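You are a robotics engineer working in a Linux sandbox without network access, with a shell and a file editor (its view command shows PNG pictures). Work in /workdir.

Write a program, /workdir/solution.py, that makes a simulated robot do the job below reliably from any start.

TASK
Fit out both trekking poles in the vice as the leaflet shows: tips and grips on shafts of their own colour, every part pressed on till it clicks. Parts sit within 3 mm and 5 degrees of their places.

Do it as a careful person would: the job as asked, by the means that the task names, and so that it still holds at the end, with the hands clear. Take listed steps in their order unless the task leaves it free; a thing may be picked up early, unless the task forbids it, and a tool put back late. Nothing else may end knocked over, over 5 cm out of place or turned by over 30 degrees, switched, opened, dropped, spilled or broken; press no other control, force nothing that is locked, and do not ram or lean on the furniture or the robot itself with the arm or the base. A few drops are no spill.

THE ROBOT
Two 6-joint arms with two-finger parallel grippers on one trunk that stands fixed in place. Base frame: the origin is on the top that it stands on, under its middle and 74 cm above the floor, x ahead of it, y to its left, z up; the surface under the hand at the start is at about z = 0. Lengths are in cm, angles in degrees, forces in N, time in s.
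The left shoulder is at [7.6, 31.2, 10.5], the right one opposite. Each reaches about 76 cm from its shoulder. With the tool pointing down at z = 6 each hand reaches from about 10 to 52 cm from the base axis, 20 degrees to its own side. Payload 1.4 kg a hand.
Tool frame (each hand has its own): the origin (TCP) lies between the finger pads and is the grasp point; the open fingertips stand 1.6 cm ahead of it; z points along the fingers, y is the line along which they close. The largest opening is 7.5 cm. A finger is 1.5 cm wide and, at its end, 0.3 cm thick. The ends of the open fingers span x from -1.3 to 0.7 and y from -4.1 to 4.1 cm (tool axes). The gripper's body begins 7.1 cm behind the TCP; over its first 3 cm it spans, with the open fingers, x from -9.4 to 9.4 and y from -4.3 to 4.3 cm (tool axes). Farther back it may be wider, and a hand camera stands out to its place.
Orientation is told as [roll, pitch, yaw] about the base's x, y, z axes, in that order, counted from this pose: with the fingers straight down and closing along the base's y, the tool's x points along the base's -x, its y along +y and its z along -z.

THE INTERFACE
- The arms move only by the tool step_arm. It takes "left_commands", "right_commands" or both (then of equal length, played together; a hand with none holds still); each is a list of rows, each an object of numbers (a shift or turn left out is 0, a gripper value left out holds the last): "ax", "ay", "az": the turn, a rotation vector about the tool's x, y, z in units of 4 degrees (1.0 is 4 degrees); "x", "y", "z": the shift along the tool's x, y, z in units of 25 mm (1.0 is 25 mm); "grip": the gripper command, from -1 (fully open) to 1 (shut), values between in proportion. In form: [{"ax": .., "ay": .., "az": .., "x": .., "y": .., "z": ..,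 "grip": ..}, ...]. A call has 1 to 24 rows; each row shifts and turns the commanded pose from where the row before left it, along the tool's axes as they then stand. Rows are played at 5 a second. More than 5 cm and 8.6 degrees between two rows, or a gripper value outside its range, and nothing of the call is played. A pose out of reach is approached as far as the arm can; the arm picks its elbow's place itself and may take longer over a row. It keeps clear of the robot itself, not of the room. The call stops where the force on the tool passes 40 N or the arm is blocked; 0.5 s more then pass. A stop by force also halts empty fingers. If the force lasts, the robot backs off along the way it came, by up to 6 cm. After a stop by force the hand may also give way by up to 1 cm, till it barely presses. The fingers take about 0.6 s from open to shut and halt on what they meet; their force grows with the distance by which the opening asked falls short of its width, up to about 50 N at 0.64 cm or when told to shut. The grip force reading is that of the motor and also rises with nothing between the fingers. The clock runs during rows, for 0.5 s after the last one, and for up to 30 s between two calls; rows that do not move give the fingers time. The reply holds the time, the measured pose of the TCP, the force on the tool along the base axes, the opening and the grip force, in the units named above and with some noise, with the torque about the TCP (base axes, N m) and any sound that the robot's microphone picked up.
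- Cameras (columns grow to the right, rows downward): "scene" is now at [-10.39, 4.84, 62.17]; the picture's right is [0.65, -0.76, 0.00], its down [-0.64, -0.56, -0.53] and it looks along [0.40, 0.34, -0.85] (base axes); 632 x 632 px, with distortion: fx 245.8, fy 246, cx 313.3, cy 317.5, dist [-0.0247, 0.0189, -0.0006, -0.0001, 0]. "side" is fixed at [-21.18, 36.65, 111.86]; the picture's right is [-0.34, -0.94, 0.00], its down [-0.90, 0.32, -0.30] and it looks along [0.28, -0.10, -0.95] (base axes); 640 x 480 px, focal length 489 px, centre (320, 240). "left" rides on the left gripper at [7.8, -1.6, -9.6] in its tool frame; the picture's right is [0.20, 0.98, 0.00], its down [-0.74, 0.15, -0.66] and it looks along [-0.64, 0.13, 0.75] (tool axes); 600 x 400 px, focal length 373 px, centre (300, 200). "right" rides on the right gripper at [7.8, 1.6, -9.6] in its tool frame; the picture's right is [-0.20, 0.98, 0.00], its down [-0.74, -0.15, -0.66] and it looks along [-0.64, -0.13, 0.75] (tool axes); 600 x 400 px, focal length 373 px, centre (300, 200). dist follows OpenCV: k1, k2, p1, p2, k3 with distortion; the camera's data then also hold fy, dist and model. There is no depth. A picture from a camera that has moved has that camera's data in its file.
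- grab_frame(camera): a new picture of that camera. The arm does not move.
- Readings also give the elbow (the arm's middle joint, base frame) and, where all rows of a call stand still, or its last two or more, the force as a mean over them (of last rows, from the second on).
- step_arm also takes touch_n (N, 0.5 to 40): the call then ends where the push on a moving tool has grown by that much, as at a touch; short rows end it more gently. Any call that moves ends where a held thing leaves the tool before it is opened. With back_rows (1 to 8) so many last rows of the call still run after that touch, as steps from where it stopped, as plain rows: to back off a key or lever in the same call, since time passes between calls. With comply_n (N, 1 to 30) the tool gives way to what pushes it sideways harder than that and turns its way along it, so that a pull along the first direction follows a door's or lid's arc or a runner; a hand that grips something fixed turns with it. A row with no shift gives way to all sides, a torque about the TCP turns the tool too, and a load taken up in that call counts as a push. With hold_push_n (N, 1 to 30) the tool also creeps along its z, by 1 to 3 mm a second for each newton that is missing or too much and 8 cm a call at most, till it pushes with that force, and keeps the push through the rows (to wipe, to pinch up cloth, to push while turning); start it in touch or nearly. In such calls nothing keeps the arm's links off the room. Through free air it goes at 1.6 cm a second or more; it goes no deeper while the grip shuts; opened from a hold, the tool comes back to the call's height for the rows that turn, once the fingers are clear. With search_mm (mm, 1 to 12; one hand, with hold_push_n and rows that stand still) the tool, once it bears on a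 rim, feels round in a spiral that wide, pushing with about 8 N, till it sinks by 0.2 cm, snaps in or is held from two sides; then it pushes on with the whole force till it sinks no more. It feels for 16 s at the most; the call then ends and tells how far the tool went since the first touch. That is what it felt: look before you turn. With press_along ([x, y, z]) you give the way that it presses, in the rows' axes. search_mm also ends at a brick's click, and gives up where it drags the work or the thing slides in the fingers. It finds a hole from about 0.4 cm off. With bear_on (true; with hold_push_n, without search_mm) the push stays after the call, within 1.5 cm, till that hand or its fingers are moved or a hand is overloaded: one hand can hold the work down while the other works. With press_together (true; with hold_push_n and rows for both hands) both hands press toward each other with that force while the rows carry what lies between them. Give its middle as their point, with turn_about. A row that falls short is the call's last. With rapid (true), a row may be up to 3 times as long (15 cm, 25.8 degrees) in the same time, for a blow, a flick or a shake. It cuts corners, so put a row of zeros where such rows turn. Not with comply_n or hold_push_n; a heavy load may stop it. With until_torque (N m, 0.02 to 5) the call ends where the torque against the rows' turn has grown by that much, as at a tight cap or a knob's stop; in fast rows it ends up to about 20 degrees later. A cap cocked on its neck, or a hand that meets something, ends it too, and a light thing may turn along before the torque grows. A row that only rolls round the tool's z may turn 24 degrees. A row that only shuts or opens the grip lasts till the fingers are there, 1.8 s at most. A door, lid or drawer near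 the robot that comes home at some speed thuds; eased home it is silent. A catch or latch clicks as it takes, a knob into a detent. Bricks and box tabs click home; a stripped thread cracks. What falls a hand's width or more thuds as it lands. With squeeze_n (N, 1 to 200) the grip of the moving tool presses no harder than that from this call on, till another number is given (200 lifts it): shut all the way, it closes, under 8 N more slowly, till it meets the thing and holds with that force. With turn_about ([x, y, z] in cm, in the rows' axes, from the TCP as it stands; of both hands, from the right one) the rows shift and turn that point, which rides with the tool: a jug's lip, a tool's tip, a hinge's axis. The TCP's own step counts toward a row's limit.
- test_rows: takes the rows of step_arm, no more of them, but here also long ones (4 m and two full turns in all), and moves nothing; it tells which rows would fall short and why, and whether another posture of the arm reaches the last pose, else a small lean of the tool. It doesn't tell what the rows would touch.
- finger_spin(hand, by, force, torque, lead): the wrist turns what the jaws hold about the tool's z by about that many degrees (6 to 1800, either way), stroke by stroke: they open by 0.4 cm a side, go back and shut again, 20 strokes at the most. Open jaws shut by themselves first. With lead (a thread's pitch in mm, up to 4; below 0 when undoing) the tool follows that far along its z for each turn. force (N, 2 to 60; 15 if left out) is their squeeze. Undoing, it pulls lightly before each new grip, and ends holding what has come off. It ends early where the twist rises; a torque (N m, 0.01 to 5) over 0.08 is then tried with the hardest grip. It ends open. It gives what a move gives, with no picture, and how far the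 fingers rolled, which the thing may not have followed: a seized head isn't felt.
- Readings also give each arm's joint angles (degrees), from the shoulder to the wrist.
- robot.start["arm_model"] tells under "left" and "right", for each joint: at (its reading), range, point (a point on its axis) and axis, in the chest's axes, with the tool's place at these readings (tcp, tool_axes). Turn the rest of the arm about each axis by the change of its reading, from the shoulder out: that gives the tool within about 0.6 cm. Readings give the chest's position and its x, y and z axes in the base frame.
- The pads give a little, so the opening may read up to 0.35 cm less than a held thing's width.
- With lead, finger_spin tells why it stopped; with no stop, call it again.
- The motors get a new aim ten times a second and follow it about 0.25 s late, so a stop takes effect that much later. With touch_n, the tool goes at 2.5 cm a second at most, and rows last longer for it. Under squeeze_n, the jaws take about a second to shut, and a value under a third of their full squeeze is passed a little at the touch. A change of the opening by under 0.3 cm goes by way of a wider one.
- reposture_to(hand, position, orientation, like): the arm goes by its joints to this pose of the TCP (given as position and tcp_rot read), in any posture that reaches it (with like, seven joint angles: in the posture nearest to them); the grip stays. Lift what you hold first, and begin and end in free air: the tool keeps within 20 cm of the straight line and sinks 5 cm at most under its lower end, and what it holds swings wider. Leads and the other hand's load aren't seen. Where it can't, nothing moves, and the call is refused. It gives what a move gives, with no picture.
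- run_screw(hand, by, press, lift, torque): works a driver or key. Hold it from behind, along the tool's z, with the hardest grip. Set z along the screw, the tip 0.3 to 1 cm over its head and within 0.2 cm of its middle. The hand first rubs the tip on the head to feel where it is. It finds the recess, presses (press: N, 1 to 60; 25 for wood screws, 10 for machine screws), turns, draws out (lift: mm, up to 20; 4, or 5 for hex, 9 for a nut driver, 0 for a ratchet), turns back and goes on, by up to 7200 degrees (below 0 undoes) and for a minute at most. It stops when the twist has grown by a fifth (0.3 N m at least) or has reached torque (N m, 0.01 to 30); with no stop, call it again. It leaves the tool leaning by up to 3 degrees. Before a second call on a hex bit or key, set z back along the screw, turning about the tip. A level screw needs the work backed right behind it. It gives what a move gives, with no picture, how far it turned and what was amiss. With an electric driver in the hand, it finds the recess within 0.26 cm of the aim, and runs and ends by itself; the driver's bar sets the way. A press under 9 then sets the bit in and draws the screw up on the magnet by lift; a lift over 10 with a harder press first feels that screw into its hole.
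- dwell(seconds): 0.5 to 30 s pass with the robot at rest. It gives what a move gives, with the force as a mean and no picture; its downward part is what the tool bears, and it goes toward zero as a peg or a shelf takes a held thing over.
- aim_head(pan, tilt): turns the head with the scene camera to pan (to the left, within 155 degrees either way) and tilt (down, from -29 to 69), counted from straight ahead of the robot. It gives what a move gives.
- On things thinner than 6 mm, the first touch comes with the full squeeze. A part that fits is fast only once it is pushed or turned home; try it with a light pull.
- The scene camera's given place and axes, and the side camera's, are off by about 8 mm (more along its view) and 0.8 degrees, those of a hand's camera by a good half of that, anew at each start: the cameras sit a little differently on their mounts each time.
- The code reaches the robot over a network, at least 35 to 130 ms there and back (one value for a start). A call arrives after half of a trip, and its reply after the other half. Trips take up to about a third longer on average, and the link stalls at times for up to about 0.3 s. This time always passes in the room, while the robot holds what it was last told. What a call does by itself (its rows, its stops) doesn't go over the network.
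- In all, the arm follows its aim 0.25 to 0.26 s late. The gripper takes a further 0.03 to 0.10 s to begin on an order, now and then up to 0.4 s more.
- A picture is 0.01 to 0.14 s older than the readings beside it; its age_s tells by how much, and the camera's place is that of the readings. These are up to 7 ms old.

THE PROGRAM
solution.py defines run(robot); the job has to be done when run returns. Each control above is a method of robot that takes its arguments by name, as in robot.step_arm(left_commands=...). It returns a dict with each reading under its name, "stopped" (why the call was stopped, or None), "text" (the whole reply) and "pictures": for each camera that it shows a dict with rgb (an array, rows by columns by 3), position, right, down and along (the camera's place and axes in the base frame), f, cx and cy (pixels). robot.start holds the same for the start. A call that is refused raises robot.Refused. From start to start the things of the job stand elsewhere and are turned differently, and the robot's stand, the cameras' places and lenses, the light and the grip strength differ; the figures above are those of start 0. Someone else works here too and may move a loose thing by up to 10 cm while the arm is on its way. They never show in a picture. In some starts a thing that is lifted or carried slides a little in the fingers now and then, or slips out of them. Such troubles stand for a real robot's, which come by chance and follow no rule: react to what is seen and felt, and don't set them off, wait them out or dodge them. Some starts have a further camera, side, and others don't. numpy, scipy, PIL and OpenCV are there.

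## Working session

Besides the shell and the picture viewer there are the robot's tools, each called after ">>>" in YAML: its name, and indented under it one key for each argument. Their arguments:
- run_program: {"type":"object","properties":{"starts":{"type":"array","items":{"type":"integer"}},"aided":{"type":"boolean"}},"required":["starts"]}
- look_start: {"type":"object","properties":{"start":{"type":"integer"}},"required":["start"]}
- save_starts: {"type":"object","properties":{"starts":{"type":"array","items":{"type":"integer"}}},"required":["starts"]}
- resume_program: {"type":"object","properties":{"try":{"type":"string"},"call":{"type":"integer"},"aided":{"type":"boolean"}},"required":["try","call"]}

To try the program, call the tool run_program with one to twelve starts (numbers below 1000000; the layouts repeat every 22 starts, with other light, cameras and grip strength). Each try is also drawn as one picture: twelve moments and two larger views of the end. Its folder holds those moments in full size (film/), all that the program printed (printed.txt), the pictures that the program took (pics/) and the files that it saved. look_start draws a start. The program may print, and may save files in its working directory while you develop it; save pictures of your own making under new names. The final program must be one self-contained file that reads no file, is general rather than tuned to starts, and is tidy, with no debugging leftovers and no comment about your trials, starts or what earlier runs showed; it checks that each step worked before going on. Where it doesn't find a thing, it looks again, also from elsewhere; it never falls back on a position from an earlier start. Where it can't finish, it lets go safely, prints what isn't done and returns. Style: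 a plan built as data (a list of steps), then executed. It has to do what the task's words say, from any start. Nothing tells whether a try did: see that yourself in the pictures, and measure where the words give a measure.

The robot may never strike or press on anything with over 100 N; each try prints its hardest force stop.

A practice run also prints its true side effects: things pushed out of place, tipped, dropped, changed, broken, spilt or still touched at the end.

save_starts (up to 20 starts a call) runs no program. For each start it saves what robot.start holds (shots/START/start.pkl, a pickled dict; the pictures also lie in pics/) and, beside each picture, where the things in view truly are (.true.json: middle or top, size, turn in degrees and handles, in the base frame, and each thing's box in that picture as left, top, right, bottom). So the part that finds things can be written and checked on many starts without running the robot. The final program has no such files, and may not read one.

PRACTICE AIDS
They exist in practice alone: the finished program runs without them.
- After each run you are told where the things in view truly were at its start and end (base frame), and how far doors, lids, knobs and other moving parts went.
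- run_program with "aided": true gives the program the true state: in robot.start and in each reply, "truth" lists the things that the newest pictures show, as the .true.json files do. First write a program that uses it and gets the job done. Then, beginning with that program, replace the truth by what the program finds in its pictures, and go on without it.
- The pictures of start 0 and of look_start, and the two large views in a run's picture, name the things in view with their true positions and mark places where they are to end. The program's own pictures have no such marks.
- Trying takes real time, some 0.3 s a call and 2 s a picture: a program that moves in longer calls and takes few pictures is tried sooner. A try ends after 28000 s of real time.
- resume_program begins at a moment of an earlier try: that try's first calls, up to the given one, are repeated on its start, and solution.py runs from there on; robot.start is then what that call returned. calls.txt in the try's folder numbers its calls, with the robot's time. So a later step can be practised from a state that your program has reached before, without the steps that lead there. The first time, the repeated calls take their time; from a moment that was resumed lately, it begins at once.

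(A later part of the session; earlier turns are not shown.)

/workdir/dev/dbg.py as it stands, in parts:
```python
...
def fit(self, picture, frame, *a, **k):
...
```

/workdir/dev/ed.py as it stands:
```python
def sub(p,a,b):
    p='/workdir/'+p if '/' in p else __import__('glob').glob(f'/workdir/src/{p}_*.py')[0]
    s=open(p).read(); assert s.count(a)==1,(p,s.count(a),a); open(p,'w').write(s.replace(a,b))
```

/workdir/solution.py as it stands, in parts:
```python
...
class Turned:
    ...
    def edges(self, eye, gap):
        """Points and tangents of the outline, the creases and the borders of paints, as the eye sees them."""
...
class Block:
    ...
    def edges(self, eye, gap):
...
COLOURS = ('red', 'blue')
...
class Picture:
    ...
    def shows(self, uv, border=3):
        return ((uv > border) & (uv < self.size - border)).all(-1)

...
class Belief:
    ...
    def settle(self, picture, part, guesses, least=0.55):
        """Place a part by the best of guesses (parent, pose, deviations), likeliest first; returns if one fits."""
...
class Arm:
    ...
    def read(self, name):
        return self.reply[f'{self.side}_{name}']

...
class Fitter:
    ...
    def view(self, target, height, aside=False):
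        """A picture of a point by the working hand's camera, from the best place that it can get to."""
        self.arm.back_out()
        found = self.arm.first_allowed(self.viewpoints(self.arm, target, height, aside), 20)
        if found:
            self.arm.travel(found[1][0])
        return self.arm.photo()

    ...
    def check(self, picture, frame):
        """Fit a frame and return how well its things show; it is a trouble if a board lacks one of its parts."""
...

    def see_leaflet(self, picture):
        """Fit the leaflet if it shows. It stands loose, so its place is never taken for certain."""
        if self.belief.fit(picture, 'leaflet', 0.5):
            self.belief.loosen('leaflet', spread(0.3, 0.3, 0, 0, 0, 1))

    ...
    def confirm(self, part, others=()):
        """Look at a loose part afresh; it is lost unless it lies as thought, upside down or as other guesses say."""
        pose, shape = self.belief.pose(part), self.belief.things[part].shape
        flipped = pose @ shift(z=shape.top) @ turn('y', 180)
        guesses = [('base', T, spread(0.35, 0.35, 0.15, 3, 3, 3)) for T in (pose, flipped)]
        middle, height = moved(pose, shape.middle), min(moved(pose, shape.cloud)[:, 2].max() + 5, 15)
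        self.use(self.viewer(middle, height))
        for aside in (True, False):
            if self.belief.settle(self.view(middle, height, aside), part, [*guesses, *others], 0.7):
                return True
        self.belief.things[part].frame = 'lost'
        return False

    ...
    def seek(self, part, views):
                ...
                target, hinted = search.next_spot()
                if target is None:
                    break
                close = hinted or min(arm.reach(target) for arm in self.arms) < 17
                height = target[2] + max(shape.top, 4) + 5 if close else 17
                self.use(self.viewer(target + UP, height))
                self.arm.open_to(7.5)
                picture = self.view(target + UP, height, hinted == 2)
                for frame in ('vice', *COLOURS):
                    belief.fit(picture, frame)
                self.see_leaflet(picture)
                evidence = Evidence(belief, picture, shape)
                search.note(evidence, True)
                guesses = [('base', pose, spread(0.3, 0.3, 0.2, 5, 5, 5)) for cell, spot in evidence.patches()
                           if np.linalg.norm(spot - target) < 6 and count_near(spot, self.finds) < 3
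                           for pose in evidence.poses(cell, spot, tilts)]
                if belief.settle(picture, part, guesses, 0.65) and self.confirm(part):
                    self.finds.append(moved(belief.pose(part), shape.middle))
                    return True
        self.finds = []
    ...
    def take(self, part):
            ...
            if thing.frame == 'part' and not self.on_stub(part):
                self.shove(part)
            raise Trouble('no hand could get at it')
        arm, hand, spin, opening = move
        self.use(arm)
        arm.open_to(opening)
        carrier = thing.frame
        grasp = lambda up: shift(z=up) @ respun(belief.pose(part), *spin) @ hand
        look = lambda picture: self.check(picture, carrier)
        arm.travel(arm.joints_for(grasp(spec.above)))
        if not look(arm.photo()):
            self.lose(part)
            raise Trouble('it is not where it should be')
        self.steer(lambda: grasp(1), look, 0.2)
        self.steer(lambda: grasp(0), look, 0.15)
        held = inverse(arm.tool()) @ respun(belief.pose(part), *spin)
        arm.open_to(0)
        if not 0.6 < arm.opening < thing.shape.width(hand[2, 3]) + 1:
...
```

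```bash
cd /workdir && export OMP_NUM_THREADS=1; ls runs/031_start111 | head -20; cat dev/t_final.py; python3 dev/t_final.py 031; cat dev/t_w.py | head -50
```

```text
calls.txt
film
film.png
pics
printed.txt
solution.py
exec(open('/workdir/dev/rp.py').read())
LAY=pickle.load(open('/workdir/dev/layouts.pkl','rb'))
rows={}
for d in sorted(glob.glob('/workdir/runs/0[3]*')):
    run=os.path.basename(d)
    if run<sys.argv[1] or not os.path.exists(d+'/shots.pkl'): continue
    n=int(run.split('start')[1]); S=pickle.load(open(d+'/shots.pkl','rb')); vy=LAY[n%22]['vice'][1]; last={}
    for s in S:
        for t in s['truth'] or ():
            c=np.array(t['centre'])
            for (col,size),y in STUBS.items():
                if np.hypot(c[0]-16,c[1]-vy-y)<1 and 'tilt' in t and c[2]>7: last[col,t['name'].split()[-1]]=(np.hypot(c[0]-16,c[1]-vy-y),c[2],t['tilt'],run)
    for (col,k),v in last.items(): rows.setdefault(k,[]).append(v)
for k,v in rows.items():
    a=np.array([x[:3] for x in v]); print(k,len(v),'off',np.round(np.sort(a[:,0])[-6:],2),'z',np.unique(a[:,1]),'tilt',np.unique(a[:,2],return_counts=True))
import glob,re,collections,numpy as np
R=collections.defaultdict(list)
for f in sorted(glob.glob('/workdir/runs/0[3]*/log.txt')):
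    L=open(f).read().split('\n'); part=None
    for i,l in enumerate(L):
        m=re.match(r'choose (\w+ (\w+)) \w+ lean (\S+) hold (\S+)',l)
        if m: part=m
        if 'grip 1.00' in l and part and ' w ' in l:
            w=float(re.search(r' w (\S+)',l).group(1)); t0=float(re.search(r't=(\d+)',l).group(1)); slip=None
            for l2 in L[i+1:]:
                if 'INJECTED DROP' in l2 or l2.startswith(('HOME','choose')) or re.search(r'rows  grip',l2): break
                if 't=' in l2: t=float(re.search(r't=(\d+)',l2).group(1))
                if 'slipped' in l2: slip=t-t0; break
            if abs(float(part.group(3)))<46: R[part.group(2)].append((w,slip,f.split('/')[3],part.group(3),part.group(4)))
for k,v in R.items():
    w=np.array([x[0] for x in v]); print(k,len(v),np.percentile(w,[0,2,10,50,90,98,100]).round(2)); print('   slips',[x for x in v if x[1] is not None])
print([x for x in R['tip'] if x[0]>1.7])
```

View /workdir/runs/031_start111/film.png

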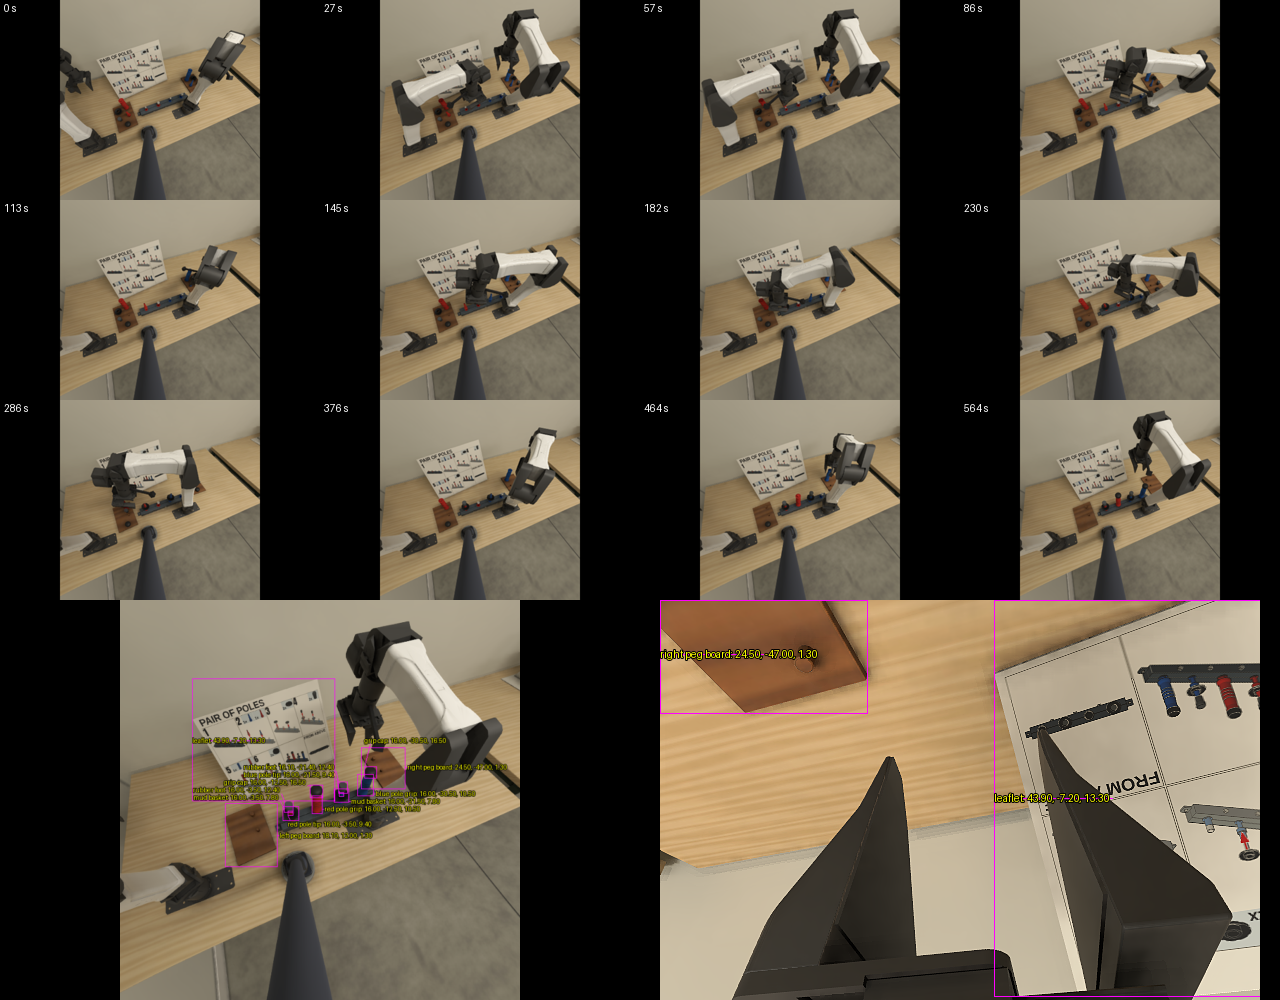

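```bash
cd /workdir && cat runs/031_start111/printed.txt; ls runs/031_start111/pics | head; ls runs/031_start111/pics | wc -l; sed -n 195,300p runs/031_start111/calls.txt | cut -c1-150; cat dev/ov2.py | head -40
```

```text
red foot: the red foot has been moved
red foot: it is not where it should be
red foot: it is not where it should be
Both poles are fitted out.
000_left.json
000_left.png
000_right.json
000_right.png
000_scene.json
000_scene.png
000_side.json
000_side.png
014_left.json
014_left.png
266
195 241.3 s step_arm
196 241.4 s grab_frame
197 243.3 s step_arm
198 244.0 s test_rows
199 246.3 s step_arm
200 246.4 s grab_frame
201 247.9 s step_arm
202 248.2 s test_rows
203 249.6 s step_arm
204 249.7 s grab_frame
205 251.2 s step_arm
206 251.4 s test_rows
207 253.0 s step_arm
208 253.1 s grab_frame
209 254.3 s test_rows
210 257.1 s step_arm
211 257.1 s grab_frame
212 259.1 s test_rows
213 259.9 s test_rows
214 261.1 s step_arm
215 263.0 s step_arm
216 267.4 s step_arm
217 269.4 s step_arm
218 269.5 s grab_frame
219 271.5 s step_arm
220 272.3 s test_rows
221 274.6 s step_arm
222 277.8 s step_arm
223 280.9 s step_arm
224 281.0 s grab_frame
225 282.5 s step_arm
226 282.8 s test_rows
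227 284.2 s step_arm
228 284.5 s grab_frame
229 285.8 s test_rows
230 288.4 s step_arm
231 288.5 s grab_frame
232 290.5 s test_rows
233 291.5 s test_rows
234 292.6 s step_arm
235 294.7 s step_arm
236 299.1 s step_arm
237 301.1 s step_arm
238 301.2 s grab_frame
239 303.2 s step_arm
240 304.1 s test_rows
241 306.4 s step_arm
242 309.6 s step_arm
243 312.8 s step_arm
244 312.8 s grab_frame
245 314.4 s step_arm
246 314.6 s test_rows
247 316.0 s step_arm
248 316.1 s grab_frame
249 317.5 s test_rows
250 320.1 s step_arm
251 320.2 s grab_frame
252 322.4 s test_rows
253 323.2 s test_rows
254 324.6 s step_arm
255 326.6 s step_arm
256 329.0 s step_arm
257 333.4 s step_arm
258 335.8 s step_arm
259 335.9 s grab_frame
260 337.3 s step_arm
261 337.4 s grab_frame
262 338.2 s step_arm
263 338.3 s grab_frame
264 339.3 s step_arm
265 339.4 s grab_frame
266 340.2 s step_arm
267 340.3 s grab_frame
268 341.3 s step_arm
269 343.1 s step_arm
270 343.2 s grab_frame
271 343.4 s test_rows
272 343.7 s test_rows
273 343.9 s test_rows
274 345.8 s step_arm
275 348.1 s step_arm
276 348.2 s grab_frame
277 349.6 s step_arm
278 349.6 s grab_frame
279 350.6 s step_arm
280 350.7 s grab_frame
281 351.7 s step_arm
282 351.8 s grab_frame
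283 352.8 s step_arm
284 352.9 s grab_frame
285 356.3 s step_arm
286 357.3 s step_arm
287 357.4 s grab_frame
288 358.5 s step_arm
289 359.5 s step_arm
290 359.6 s grab_frame
291 360.1 s test_rows
292 360.5 s test_rows
293 361.0 s test_rows
294 363.1 s step_arm
295 367.2 s step_arm
296 371.4 s step_arm
297 375.6 s step_arm
298 375.7 s grab_frame
299 376.3 s test_rows
300 376.4 s test_rows
# usage: ov2.py "[(run,idx),...]" cols width [nomarks]
import sys,pickle,numpy as np,cv2,functools,glob
L=functools.cache(lambda r:pickle.load(open(glob.glob(f'/workdir/runs/{r}')[0]+'/shots.pkl','rb')))
cols=int(sys.argv[2]); w=int(sys.argv[3]); ims=[]
for r,i in eval(sys.argv[1]):
    if i>=len(L(r)): continue
    s=L(r)[i]; im=cv2.resize(cv2.imdecode(s['jpg'],1),None,fx=2,fy=2,interpolation=cv2.INTER_CUBIC); im=np.uint8(255*(im/255.)**.75)
    if len(sys.argv)<5:
      for fr,uv,good in s['marks']:
        for (u,v),g in zip(uv,good): cv2.circle(im,(int(u*32-8),int(v*32-8)),30,(0,255,0) if g else (255,0,255),-1,cv2.LINE_AA,4)
    im=cv2.resize(np.ascontiguousarray(im[::-1,::-1] if 'scene' not in s['camera'] else im),(w,w*2//3),interpolation=cv2.INTER_AREA)
    cv2.putText(im,f"{r[-7:]} {i}",(4,16),0,0.55,(255,255,0),2); ims.append(im)
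while len(ims)%cols: ims.append(ims[0]*0)
cv2.imwrite('/workdir/dev/m0.png',np.vstack([np.hstack(ims[i:i+cols]) for i in range(0,len(ims),cols)])[...,::-1])
```

```bash
cd /workdir && cat > dev/pv.py <<'E'
# usage: pv.py rundir cols width n1 n2 ...
import sys,glob,cv2,numpy as np
d=sys.argv[1]; cols=int(sys.argv[2]); w=int(sys.argv[3]); ims=[]
F=sorted(glob.glob(d+'/pics/*.png'))
for a in sys.argv[4:]:
    for f in F:
        if int(f.split('/')[-1].split('_')[0])==int(a):
            im=cv2.imread(f); im=np.uint8(255*(im/255.)**.75)
            im=cv2.resize(np.ascontiguousarray(im[::-1,::-1] if 'scene' not in f else im),(w,w*2//3),interpolation=cv2.INTER_AREA)
            cv2.putText(im,f.split('/')[-1][:-4],(4,16),0,0.55,(0,255,255),2); ims.append(im)
while len(ims)%cols: ims.append(ims[0]*0)
cv2.imwrite('/workdir/dev/m0.png',np.vstack([np.hstack(ims[i:i+cols]) for i in range(0,len(ims),cols)]))
E
ls runs/031_start111/pics/*.png | xargs -n1 basename | tr '\n' ' '; python3 dev/pv.py runs/031_start111 4 400 193 196 200 204 208 211 218 224 228 231 238 244 248 251 259 261
```

```text
000_left.png 000_right.png 000_scene.png 000_side.png 014_left.png 016_left.png 018_left.png 022_left.png 024_left.png 026_left.png 030_left.png 037_left.png 039_left.png 041_left.png 045_left.png 050_left.png 052_left.png 054_left.png 065_left.png 076_right.png 078_right.png 080_right.png 084_right.png 086_right.png 088_right.png 092_right.png 099_right.png 101_right.png 103_right.png 107_right.png 114_right.png 117_right.png 119_right.png 127_right.png 135_right.png 142_right.png 144_right.png 146_right.png 148_right.png 152_right.png 156_right.png 158_right.png 160_right.png 163_right.png 165_right.png 167_right.png 174_right.png 182_right.png 188_right.png 190_right.png 192_right.png 196_right.png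 200_right.png 203_right.png 205_right.png 207_right.png 213_right.png 220_right.png 225_right.png 230_right.png 234_right.png 238_right.png 242_right.png 249_right.png 256_right.png 260_right.png 264_right.png 272_right.png 278_right.png 282_right.png 286_right.png 295_right.png 297_right.png 299_right.png 301_right.png 303_right.png 306_right.png 312_right.png 314_right.png 316_right.png 318_right.png 320_right.png 324_right.png 327_right.png 336_right.png 341_right.png 343_right.png 345_right.png 348_right.png 353_right.png 356_right.png 358_right.png 362_right.png 364_right.png 366_right.png 369_right.png 376_right.png 383_right.png 385_right.png 387_right.png 389_right.png 391_right.png 393_right.png 396_right.png 401_right.png 404_right.png 411_right.png 418_right.png 425_right.png 427_right.png 429_right.png 432_right.png 436_right.png 438_right.png 445_right.png 452_right.png 457_right.png 459_right.png 461_right.png 464_right.png 468_right.png 470_right.png 478_right.png 486_right.png 492_right.png 494_right.png 496_right.png 499_right.png 505_right.png 507_right.png 509_right.png 511_right.png 519_right.png 
```

View /workdir/dev/m0.png

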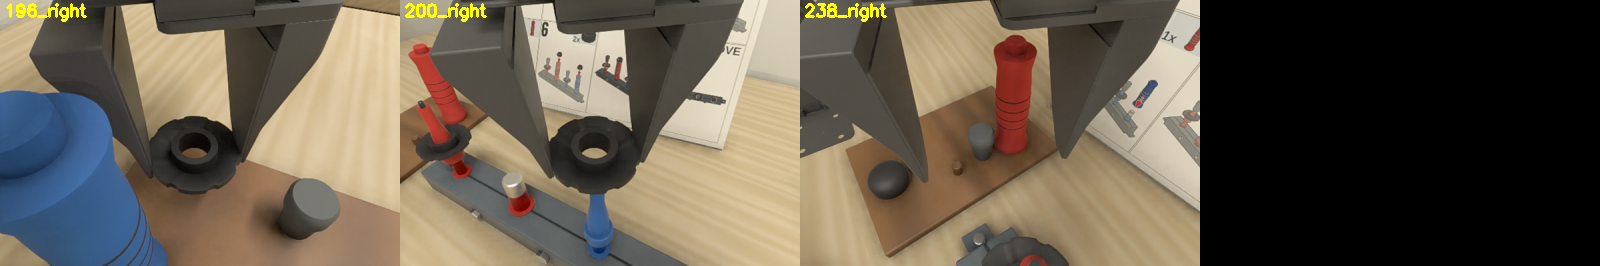

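```bash
cd /workdir && python3 dev/pv.py runs/031_start111 4 400 220 225 230 234 238 242 249 256 260 264 272 278 282 286 295 297 299 301 303 306
```

```text
(no output)
```

View /workdir/dev/m0.png

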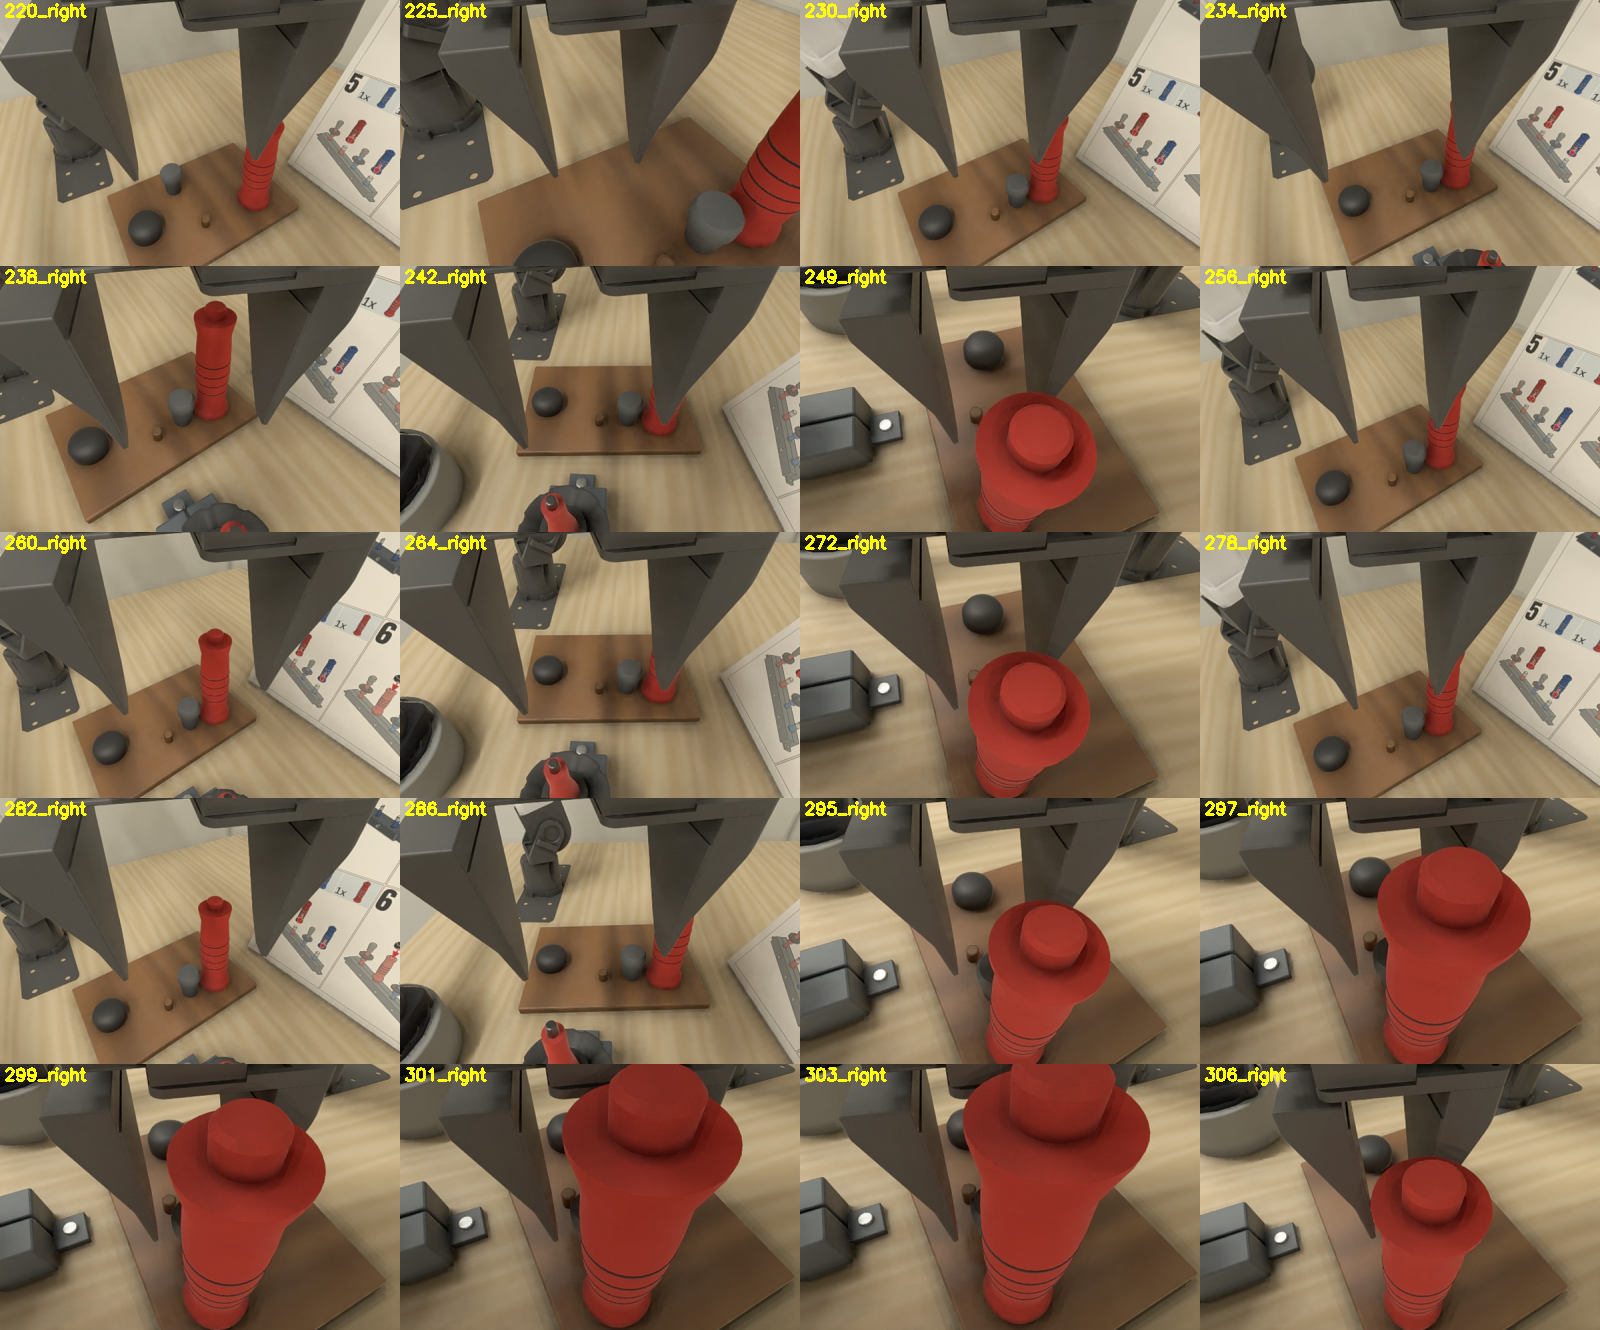

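```bash
cd /workdir && for s in 114 116 115 120; do echo $s; ls runs/031_start$s/pics/*.png | xargs -n1 basename | sed 's/_right.png/r/;s/_left.png/l/' | tr '\n' ' '; echo; done
```

```text
114
000l 000r 000_scene.png 000_side.png 017l 019l 021l 025l 027l 029l 034l 042l 044l 046l 050l 056l 058l 061l 063l 071l 080l 088l 090l 092l 096l 101l 103l 105l 113l 123l 130l 132l 134l 137l 142l 144l 147l 149l 154l 163l 169l 171l 174l 176l 179l 184l 186l 188l 190l 196l 204l 210l 212l 214l 217l 223l 225l 229l 231l 234l 236l 239l 247l 252l 254l 256l 259l 264l 266l 270l 273l 282l 288l 290l 292l 296l 301l 303l 310l 316l 324l 326l 328l 331l 335l 337l 345l 352l 358l 360l 362l 365l 371l 373l 375l 382l 389l 394l 399l 403l 406l 411l 413l 415l 418l 424l 426l 428l 435l 
116
000l 000r 000_scene.png 000_side.png 015l 018l 020l 023l 025l 028l 031l 040l 043l 045l 048l 054l 057l 067l 076r 079r 081r 084r 087r 089r 093r 099r 101r 103r 107r 114r 117r 125r 133l 140l 142l 144l 147l 154l 156l 158l 160l 162l 164l 170l 179r 186r 189r 191r 193r 196r 201r 203r 205r 210r 217r 222r 224r 227r 230r 235r 237r 242r 245r 253r 258r 260r 262r 265r 271r 273r 277r 279r 282r 289r 295r 297r 299r 302r 309r 311r 318r 326r 332r 334r 336r 339r 344r 346r 348r 355r 362r 368r 370r 372r 375r 379r 381r 383r 391r 399r 406r 411r 415r 419r 422r 429r 431r 433r 436r 440r 442r 444r 451r 
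115
000l 000r 000_scene.png 000_side.png 015r 017r 020r 023r 025r 028r 031r 039r 041r 043r 045r 049r 053r 056r 065r 074r 082r 084r 086r 090r 099r 101r 103r 110r 117r 124r 127r 129r 132r 137r 139r 141r 143r 146r 148r 150r 157r 165r 174r 176r 178r 180r 182r 186r 191r 194r 196r 198r 200r 206r 211r 218r 223r 227r 233l 235l 238l 242l 244l 246l 252l 263r 265r 267r 269r 272r 277r 279r 281r 284r 287r 296r 301r 303r 305r 307r 311r 317r 319r 324r 326r 328r 331r 337r 344r 346r 348r 350r 352r 355r 359r 361r 369r 376r 382r 385r 387r 390r 394r 396r 398r 407r 413r 419r 421r 423r 426r 431r 433r 435r 442r 452r 457r 459r 461r 464r 470r 472r 479r 
120
000l 000r 000_scene.png 000_side.png 017l 019l 021l 025l 027l 029l 034l 068l 071l 073l 076l 083l 085l 093l 100l 107l 109l 111l 115l 121l 124l 126l 134l 144l 151l 153l 155l 159l 163l 165l 168l 170l 172l 178l 186l 193l 195l 197l 204l 206l 208l 211l 216l 225l 232l 234l 236l 239l 245l 247l 249l 255l 257l 259l 261l 265l 273l 279l 281l 283l 287l 291l 293l 296l 300l 308l 315l 317l 319l 322l 328l 330l 336l 343l 349l 351l 353l 356l 360l 363l 365l 372l 384l 398l 400l 402l 405l 411l 413l 420l 427l 433l 435l 437l 440l 444l 446l 453l 
```

```bash
cd /workdir && python3 dev/pv.py runs/031_start114 5 320 389 394 399 403 411 && cp dev/m0.png dev/a.png && python3 dev/pv.py runs/031_start116 5 320 399 406 411 415 429 && cp dev/m0.png dev/b.png && python3 dev/pv.py runs/031_start115 5 320 206 211 218 223 263 && cp dev/m0.png dev/c.png && python3 dev/pv.py runs/031_start120 5 320 193 204 206 208 211 && python3 -c "
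import cv2,numpy as np
cv2.imwrite('dev/m1.png',np.vstack([cv2.imread('dev/%s.png'%n) for n in ('a','b','c','m0')]))"
```

```text
(no output)
```

View /workdir/dev/m1.png

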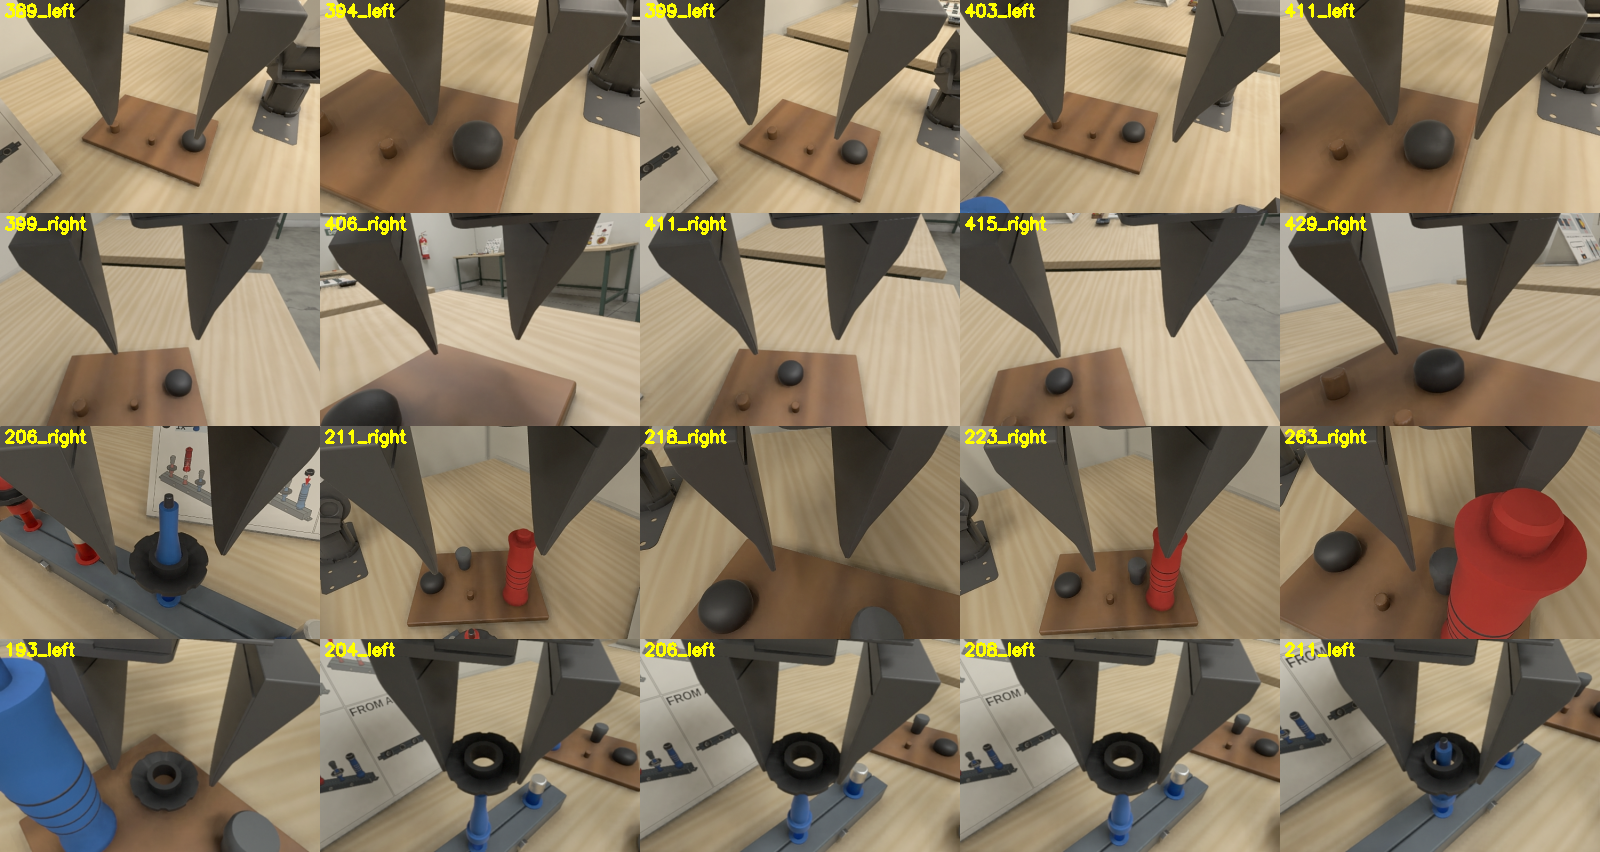

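```bash
cd /workdir && cp -r src dev/src_v10 && cp solution.py dev/final_v10.py && python3 - <<'E'
exec(open('dev/ed.py').read())
sub('p7', '''    def see_leaflet(self, picture):
''', '''    def see_bench(self, picture):
        """Fit the vice and the boards; returns whether any of them shows."""
        return any([self.belief.fit(picture, frame) for frame in ('vice', *COLOURS)])

    def see_source(self, picture, part):
        """See a part that is about to be taken. Where something hides it, what stands around it has to do."""
        frame = self.belief.things[part].frame
        if frame == 'part' and len(self.belief.edges(picture, frame)['uv']) < 40:
            return self.see_bench(picture)
        return bool(self.check(picture, frame))

    def see_leaflet(self, picture):
''')
sub('p7', '''            if self.belief.settle(self.view(middle, height, aside), part, [*guesses, *others], 0.7):
                return True
''', '''            picture = self.view(middle, height, aside)
            if self.belief.settle(picture, part, [*guesses, *others], 0.7):
                self.see_bench(picture)
                return True
''')
sub('p7', '''                for frame in ('vice', *COLOURS):
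                    belief.fit(picture, frame)
                self.see_leaflet(picture)
''', '''                self.see_bench(picture)
                self.see_leaflet(picture)
''')
sub('p7', '''        look = lambda picture: self.check(picture, carrier)
''', '''        look = lambda picture: self.see_source(picture, part)
''')
E
cat dev/build.sh; cat dev/dbg.py; cat dev/rp.py; cat dev/sum.sh dev/tr.sh
```

```text
#!/bin/bash
# dev build: $1 = python dict of drop chances by kind, $2 = salt
cd /workdir; { cat src/p*.py; echo; echo "CHANCE = ${1:-dict()}; SALT = ${2:-0}"; cat dev/dbg.py; } > solution.py; python3 -c "import ast;ast.parse(open('/workdir/solution.py').read())"


# ================= dev harness
import pickle, time, traceback
np.set_printoptions(precision=2, suppress=True, linewidth=200)
LOG = open('log.txt', 'w'); SHOTS = []; TRUTH = {}; SEEN = {}
def log(*a):
    print(*a, file=LOG); LOG.flush()
def watch(truth, n):
    TRUTH['all'] = truth
    for t in truth:
        if 'board' in t['name'] or 'leaflet' in t['name']:
            old = SEEN.get(t['name']); new = np.r_[t['centre'][:2], t['yaw']]
            if old is not None and np.abs((new - old) * [1, 1, .2]).max() > 0.35: log('MOVED', t['name'], old, new, 'call', n)
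            if old is None or np.abs((new - old) * [1, 1, .2]).max() > 0.35: SEEN[t['name']] = new
class Spy:
    def __init__(s, robot):
        s._r = robot; s.start = robot.start; s.Refused = robot.Refused; s.n = 0
        if s.start.get('truth'): watch(s.start['truth'], 0)
    def __getattr__(s, name):
        def call(**kw):
            injected = False
            if name == 'step_arm' and DROP.get('now'):
                DROP['now'] = False; key = [k for k in kw if 'commands' in k][0]; rows = [dict(r) for r in kw[key]]
                k = int(RNG.integers(0, max(1, len(rows) - 2))); rows = rows[:k + 2]; rows[k]['grip'] = float(np.clip(1 - (DROP['width'] + 1.5) / 3.75, -1, 1))
                kw = {key: rows + [{}]}; log('INJECTED DROP at row', k); injected = True
            r = getattr(s._r, name)(**kw); s.n += 1
            if injected: r['stopped'] = 'the held thing left the tool (injected)'
            if r.get('truth'): watch(r['truth'], s.n)
            if name == 'step_arm':
                h = 'left' if 'left_commands' in kw else 'right'; rows = kw[h + '_commands']
                opt = {k: v for k, v in kw.items() if 'commands' not in k}
                extra = {k: v for k, v in r.items() if not k.startswith(('left_', 'right_', 'chest', 'head', 'left j', 'right j')) and k not in ('text', 'truth', 'pictures', 'clock') and v}
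                log(f"  #{s.n} t={r['clock']:.0f} {h[0].upper()} {len(rows)} rows", opt or '', 'grip %.2f' % rows[0]['grip'] if 'grip' in rows[0] else '', np.array(r[h + '_position']), 'F', np.array(r[h + '_force']), 'w', r[h + '_gripper_width'], r[h + '_finger_force'], extra or '')
            elif name == 'test_rows':
                if 'short' in r['text']: log('  refused:', r['text'][-110:])
            elif name != 'grab_frame': log(f'  #{s.n}', name, kw, r.get('stopped'), r.get('heard'))
            return r
        return call
def wrap_method(cls, name, after=None):
    old = getattr(cls, name)
    def new(self, *a, **k):
        if after is None: log(name, *[x for x in a if isinstance(x, (str, int, float))])
        try: out = old(self, *a, **k)
        except Trouble as t:
            log('TROUBLE in', name, t); raise
        if after: after(self, out, *a, **k)
        return out
    setattr(cls, name, new)
def frames_of(B): return {n: B.pose(n) for n in (*SIDES, *B.rests)}
def snapshot(B):
    return dict(x=B.x.copy(), P=B.P.astype(np.float32), rests=dict(B.rests), things={n: (t.frame, t.at) for n, t in B.things.items()},
                arms={s: (a.q.copy(), a.opening) for s, a in B.arms.items()})
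_fit = Belief.fit
def fit(self, picture, frame, *a, **k):
    if not SHOTS or SHOTS[-1]['id'] is not picture.given:
        SHOTS.append(dict(id=picture.given, jpg=picture.jpg, shot=picture.meta, camera=picture.camera, marks=[], truth=TRUTH.get('all'), before=snapshot(self)))
    f0 = frames_of(self); m = _fit(self, picture, frame, *a, **k); f1 = frames_of(self); side = picture.camera.split()[0]
    if frame in SIDES: d = self.x[self.SLOTS[picture.camera]]
    elif frame == 'part' and self.rests['part'][0] in SIDES: d = between(inverse(f0[side]) @ f0['part'], inverse(f1[side]) @ f1['part'])
    elif side in SIDES: d = between(f0[side], f0[frame] @ inverse(f1[frame]) @ f1[side])
    else: d = between(f0[frame], f1[frame])
    e = self.edges(picture, frame)
    good = np.zeros(0, bool)
    if len(e['uv']):
        off, q = picture.locate(e, 2); good = (q > .3) & (abs(off) < 1.8)
    SHOTS[-1]['marks'].append((frame, e['uv'], good)); SHOTS[-1]['frames'] = f1
    log(f'    pic{len(SHOTS) - 1} {frame:5s}', np.r_[d[:3], np.degrees(d[3:])], f"{'ok' if m else 'FAILED'} {good.mean() if len(good) else 0:.2f} n={len(good)}", {str(k): round(float(v), 1) for k, v in (m or {}).items() if v < .45} or '')
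    return m
Belief.fit = fit
_pinit = Picture.__init__
def pinit(self, reply, name):
    _pinit(self, reply, name); shot = reply['pictures'][name]
    self.jpg = cv2.imencode('.png', shot['rgb'])[1]; self.meta = {k: v for k, v in shot.items() if k != 'rgb'}
Picture.__init__ = pinit
def true_near(name, p):
    c = [t for t in TRUTH.get('all') or () if name in t['name']]
    return min(c, key=lambda t: np.linalg.norm(np.array(t['centre']) - p)) if c else None
_shading = Picture.shading
def shading(self, *a):
    v = _shading(self, *a); SHOTS[-1].setdefault('shading', []).append(v); log(f'    pic{len(SHOTS) - 1} shading {v:.2f}'); return v
Picture.shading = shading
def report(f, part):
    T = f.belief.pose(part); p = moved(T, f.belief.things[part].shape.middle); kind = part.split()[1]
    t = true_near({'grip': 'pole grip'}.get(kind, kind), p)
    log('    BELIEF', part, p, 'foot %.2f' % T[2, 3], 'tilt %.1f' % math.degrees(math.acos(min(1, T[2, 2]))), 'TRUE', t and (t['centre'], t['tilt'], t['foot_top_z']))
def dump():
    pickle.dump(SHOTS, open('shots.pkl', 'wb'))
wrap_method(Fitter, 'choose', lambda s, out, part, *a: out and log('choose', part, out[0].side, 'lean %.0f hold %.1f' % (-tilt_of(out[1] @ DOWN, 0), out[1][2, 3]), 'twist %.0f roll %.0f' % (wrapped(out[2][0] - out[0].facing(s.belief.pose(part)[:3, 3])), out[2][1])))
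for n in ('take', 'mount', 'press', 'set_down', 'seek', 'confirm', 'lose', 'recover', 'holds_fast', 'shove', 'overview', 'measure'): wrap_method(Fitter, n)
for n in ('take', 'let_go'): wrap_method(Fitter, n, lambda s, out, part: report(s, part))
for n in ('confirm', 'seek_on_stub'): wrap_method(Fitter, n, lambda s, out, part, *a: out and report(s, part))
wrap_method(Fitter, 'fit_out', lambda s, out, part: log('HOME', part))
DROP = {}; RNG = np.random.default_rng(0)
_choose = Fitter.choose; SHOVED = set()
def choose(self, part):
    if self.belief.things[part].frame == 'part' and not self.on_stub(part) and part not in SHOVED and self.belief.things[part].shape.top < (7 if self.belief.pose(part)[2, 2] > .9 else 99):
        SHOVED.add(part)
        if RNG.random() < CHANCE.get('shove', 0): log('INJECTED no hand'); return None
    return _choose(self, part)
Fitter.choose = choose
_locate = Fitter.locate
def locate(self, part):
    _locate(self, part); frame = self.belief.things[part].frame
    if frame in COLOURS and part not in SHOVED and RNG.random() < CHANCE.get('board', 0):
        SHOVED.add(part); a = RNG.uniform(0, 7); d = RNG.uniform(3, 10); T = shift(d * math.cos(a), d * math.sin(a)) @ self.belief.rests[frame][1] @ turn('z', RNG.uniform(-20, 20))
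        pts = moved(inverse(self.belief.pose('vice')) @ T, self.belief.things[f'{frame} board'].shape.cloud)
        if np.abs(pts[:, 1]).min() > 20: log('INJECTED board shift', frame, T[:2, 3] - self.belief.rests[frame][1][:2, 3]); self.belief.rests[frame] = 'base', T
Fitter.locate = locate
_play = Arm.play
def play(self, rows, **options):
    part = next((p for p in PARTS if self.belief.things[p].frame == 'part'), None)
    if self.load and part in DROP and 'grip' not in rows[0] and (options.get('touch_n') == 15 or not CHANCE.get('steer')):
        DROP[part] -= 1
        if DROP[part] < 0: del DROP[part]; DROP.update(now=True, width=self.opening)
    return _play(self, rows, **options)
Arm.play = play
wrap_method(Fitter, 'spot', lambda s, out, frame, *a: log('spot', frame, out, s.belief.pose(frame)[:2, 3]))
wrap_method(Evidence, 'patches', lambda s, out: log('patches', [spot for _, spot in out]))
wrap_method(Search, 'next_spot', lambda s, out: log('next', *out))
wrap_method(Arm, 'route', lambda s, out, *a: log('route', np.array([s.linkage.links(q)[-1][2, 3] for q in out or ()])))
_evidence = Evidence.__init__
def evidence(self, belief, picture, shape):
    SHOTS.append(dict(id=picture.given, jpg=picture.jpg, shot=picture.meta, camera=picture.camera, marks=[], truth=TRUTH.get('all'), before=snapshot(belief),
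                      lost=[n for n, t in belief.things.items() if t.shape is shape][0]))
    log(f'    pic{len(SHOTS) - 1} evidence'); _evidence(self, belief, picture, shape)
Evidence.__init__ = evidence
def print(*a, file=None, _print=print):
    _print(*a, file=LOG)
_run = run
def run(robot):
    t0 = time.time(); global RNG
    RNG = np.random.default_rng(int(robot.start['pictures']['scene']['rgb'].astype(int).sum()) + SALT)
    for p in PARTS:
        if RNG.random() < CHANCE.get(p.split()[1], 0): DROP[p] = int(RNG.choice(CHANCE.get('when', [0, 1, 1, 2, 2, 2, 3, 3, 4])))
    log('DROPS', DROP)
    try: _run(Spy(robot))
    except Exception: log(traceback.format_exc()); __import__('sys').stdout.write('CRASH\n')
    finally: log('real time', time.time() - t0); dump()
wrap_method(Fitter, 'straighten')
_back = Arm.back_out
def back_out(self):
    n = len(self.trail); _back(self)
    if n != len(self.trail): log('BACKED OUT', n - len(self.trail), 'of', n)
Arm.back_out = back_out
# offline replay of logged snapshots
exec(open('/workdir/dev/ld.py').read())
@functools.cache
def shots(run): return pickle.load(open(glob.glob(f'/workdir/runs/{run}')[0]+'/shots.pkl','rb'))
def restore(snap):
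    B=Belief(); B.x=snap['x'].copy(); B.P=snap['P'].astype(float); B.rests=dict(snap['rests'])
    for n,(f,at) in snap['things'].items():
        if n in B.things: B.things[n].frame,B.things[n].at=f,at
    for s,(q,o) in snap['arms'].items():
        a=Arm.__new__(Arm); a.side,a.belief,a.linkage=s,B,Linkage(s); a.body=Body(a.linkage.sign); a.q,a.opening,a.resting=q.copy(),o,q.copy()
        a.mount=B.rests[f'{s} camera'][1]; a.load=None; B.arms[s]=a
    return B
def picture_of(s):
    name=s['camera'].split()[0]
    return Picture({'pictures':{name:dict(s['shot'],rgb=cv2.imdecode(s['jpg'],1))}},name)
def load(run,i):
    s=shots(run)[i]; return restore(s['before']),picture_of(s),s
def canvas(s,k=2):
    im=cv2.resize(cv2.imdecode(s['jpg'],1),None,fx=k,fy=k,interpolation=cv2.INTER_CUBIC); return np.uint8(255*(im/255.)**.75)
def dots(im,uv,c,k=2,r=1.3):
    for u,v in uv:
        if abs(u)<2000 and abs(v)<2000: cv2.circle(im,(int(u*16*k-8),int(v*16*k-8)),int(r*16),c,-1,cv2.LINE_AA,4)
def sheet(ims,cols,path='/workdir/dev/m0.png'):
    ims=list(ims)
    while len(ims)%cols: ims.append(ims[0]*0)
    cv2.imwrite(path,np.vstack([np.hstack(ims[i:i+cols]) for i in range(0,len(ims),cols)])[...,::-1])
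def true_of(s,name,near=None):
    kind=name.split()[1]; c=[t for t in s['truth'] or () if {'grip':'pole grip'}.get(kind,kind) in t['name']]
    return min(c,key=lambda t:np.linalg.norm(np.array(t['centre'])-near)) if c else None
def crop(im,c,r,k):
    c=(np.array(c)*k).astype(int); R=r*k; im=cv2.copyMakeBorder(im,4*R,4*R,4*R,4*R,0); c=c.clip(-3*R,np.array(im.shape[1::-1])-5*R)+4*R
    return np.ascontiguousarray(im[c[1]-R:c[1]+R,c[0]-R:c[0]+R][::-1,::-1])
def loose_shots(runs,kinds):
    """pictures in which a loose part was fitted from the base frame: (run, i, name, fitted pose)"""
    for run in runs:
        S=shots(run)
        for i,s in enumerate(S[:-1]):
            b=S[i+1]['before']; name=[n for n,(f,_) in b['things'].items() if f=='part']
            if name and name[0].split()[1] in kinds and b['rests']['part'][0]=='base' and any(m[0]=='part' for m in s['marks']):
                yield run,i,name[0],s['frames']['part']
#!/bin/bash
# short story of a run from each trouble on: everything but the single calls and fits
python3 - "$@" <<'P'
import sys,re
on=False;last=None;w=int(sys.argv[2]) if len(sys.argv)>2 else 130;pic=''
for l in open(sys.argv[1]+'/log.txt'):
    m=re.match(r'    pic(\d+)',l)
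    if m: pic=m.group(1)
    if re.match(r'  #|route|    pic\d+ |press|measure|  refused|TROUBLE|take|recover|mount|confirm|seek|lose|examine|spot.*True|set_down',l): continue
    l=re.sub(r' +',' ',l.replace('array','').replace('BELIEF','B').replace('TRUE','T')).strip()
    l=re.sub(r'\[ ','[',l); l=re.sub(r'foot -?\d+\.\d+ ','',l); l=re.sub(r', \[[-\d\., ]*\]\)$',')',l)
    if re.match(r'(red|blue) \w+:|INJ',l): on=True
    if l.startswith('HOME'): 
        on=False; continue
    if (on or not re.match(r'B |choose',l)) and l!=last: print(pic,l[:w])
    last=l
P
#!/bin/bash
# one line per run: the troubles
for d in "$@"; do echo "$(basename $d): $(grep -E '^(red|blue) \w+: |^Could|^Not|^While|MOVED|Traceback|INJECTED' $d/log.txt | cut -c1-70 | uniq -c | sed 's/^ *1 //; s/^ *//' | tr '\n' ';' | cut -c1-700)"; done
```

```bash
cd /workdir && dev/build.sh
```

```text
(no output)
```

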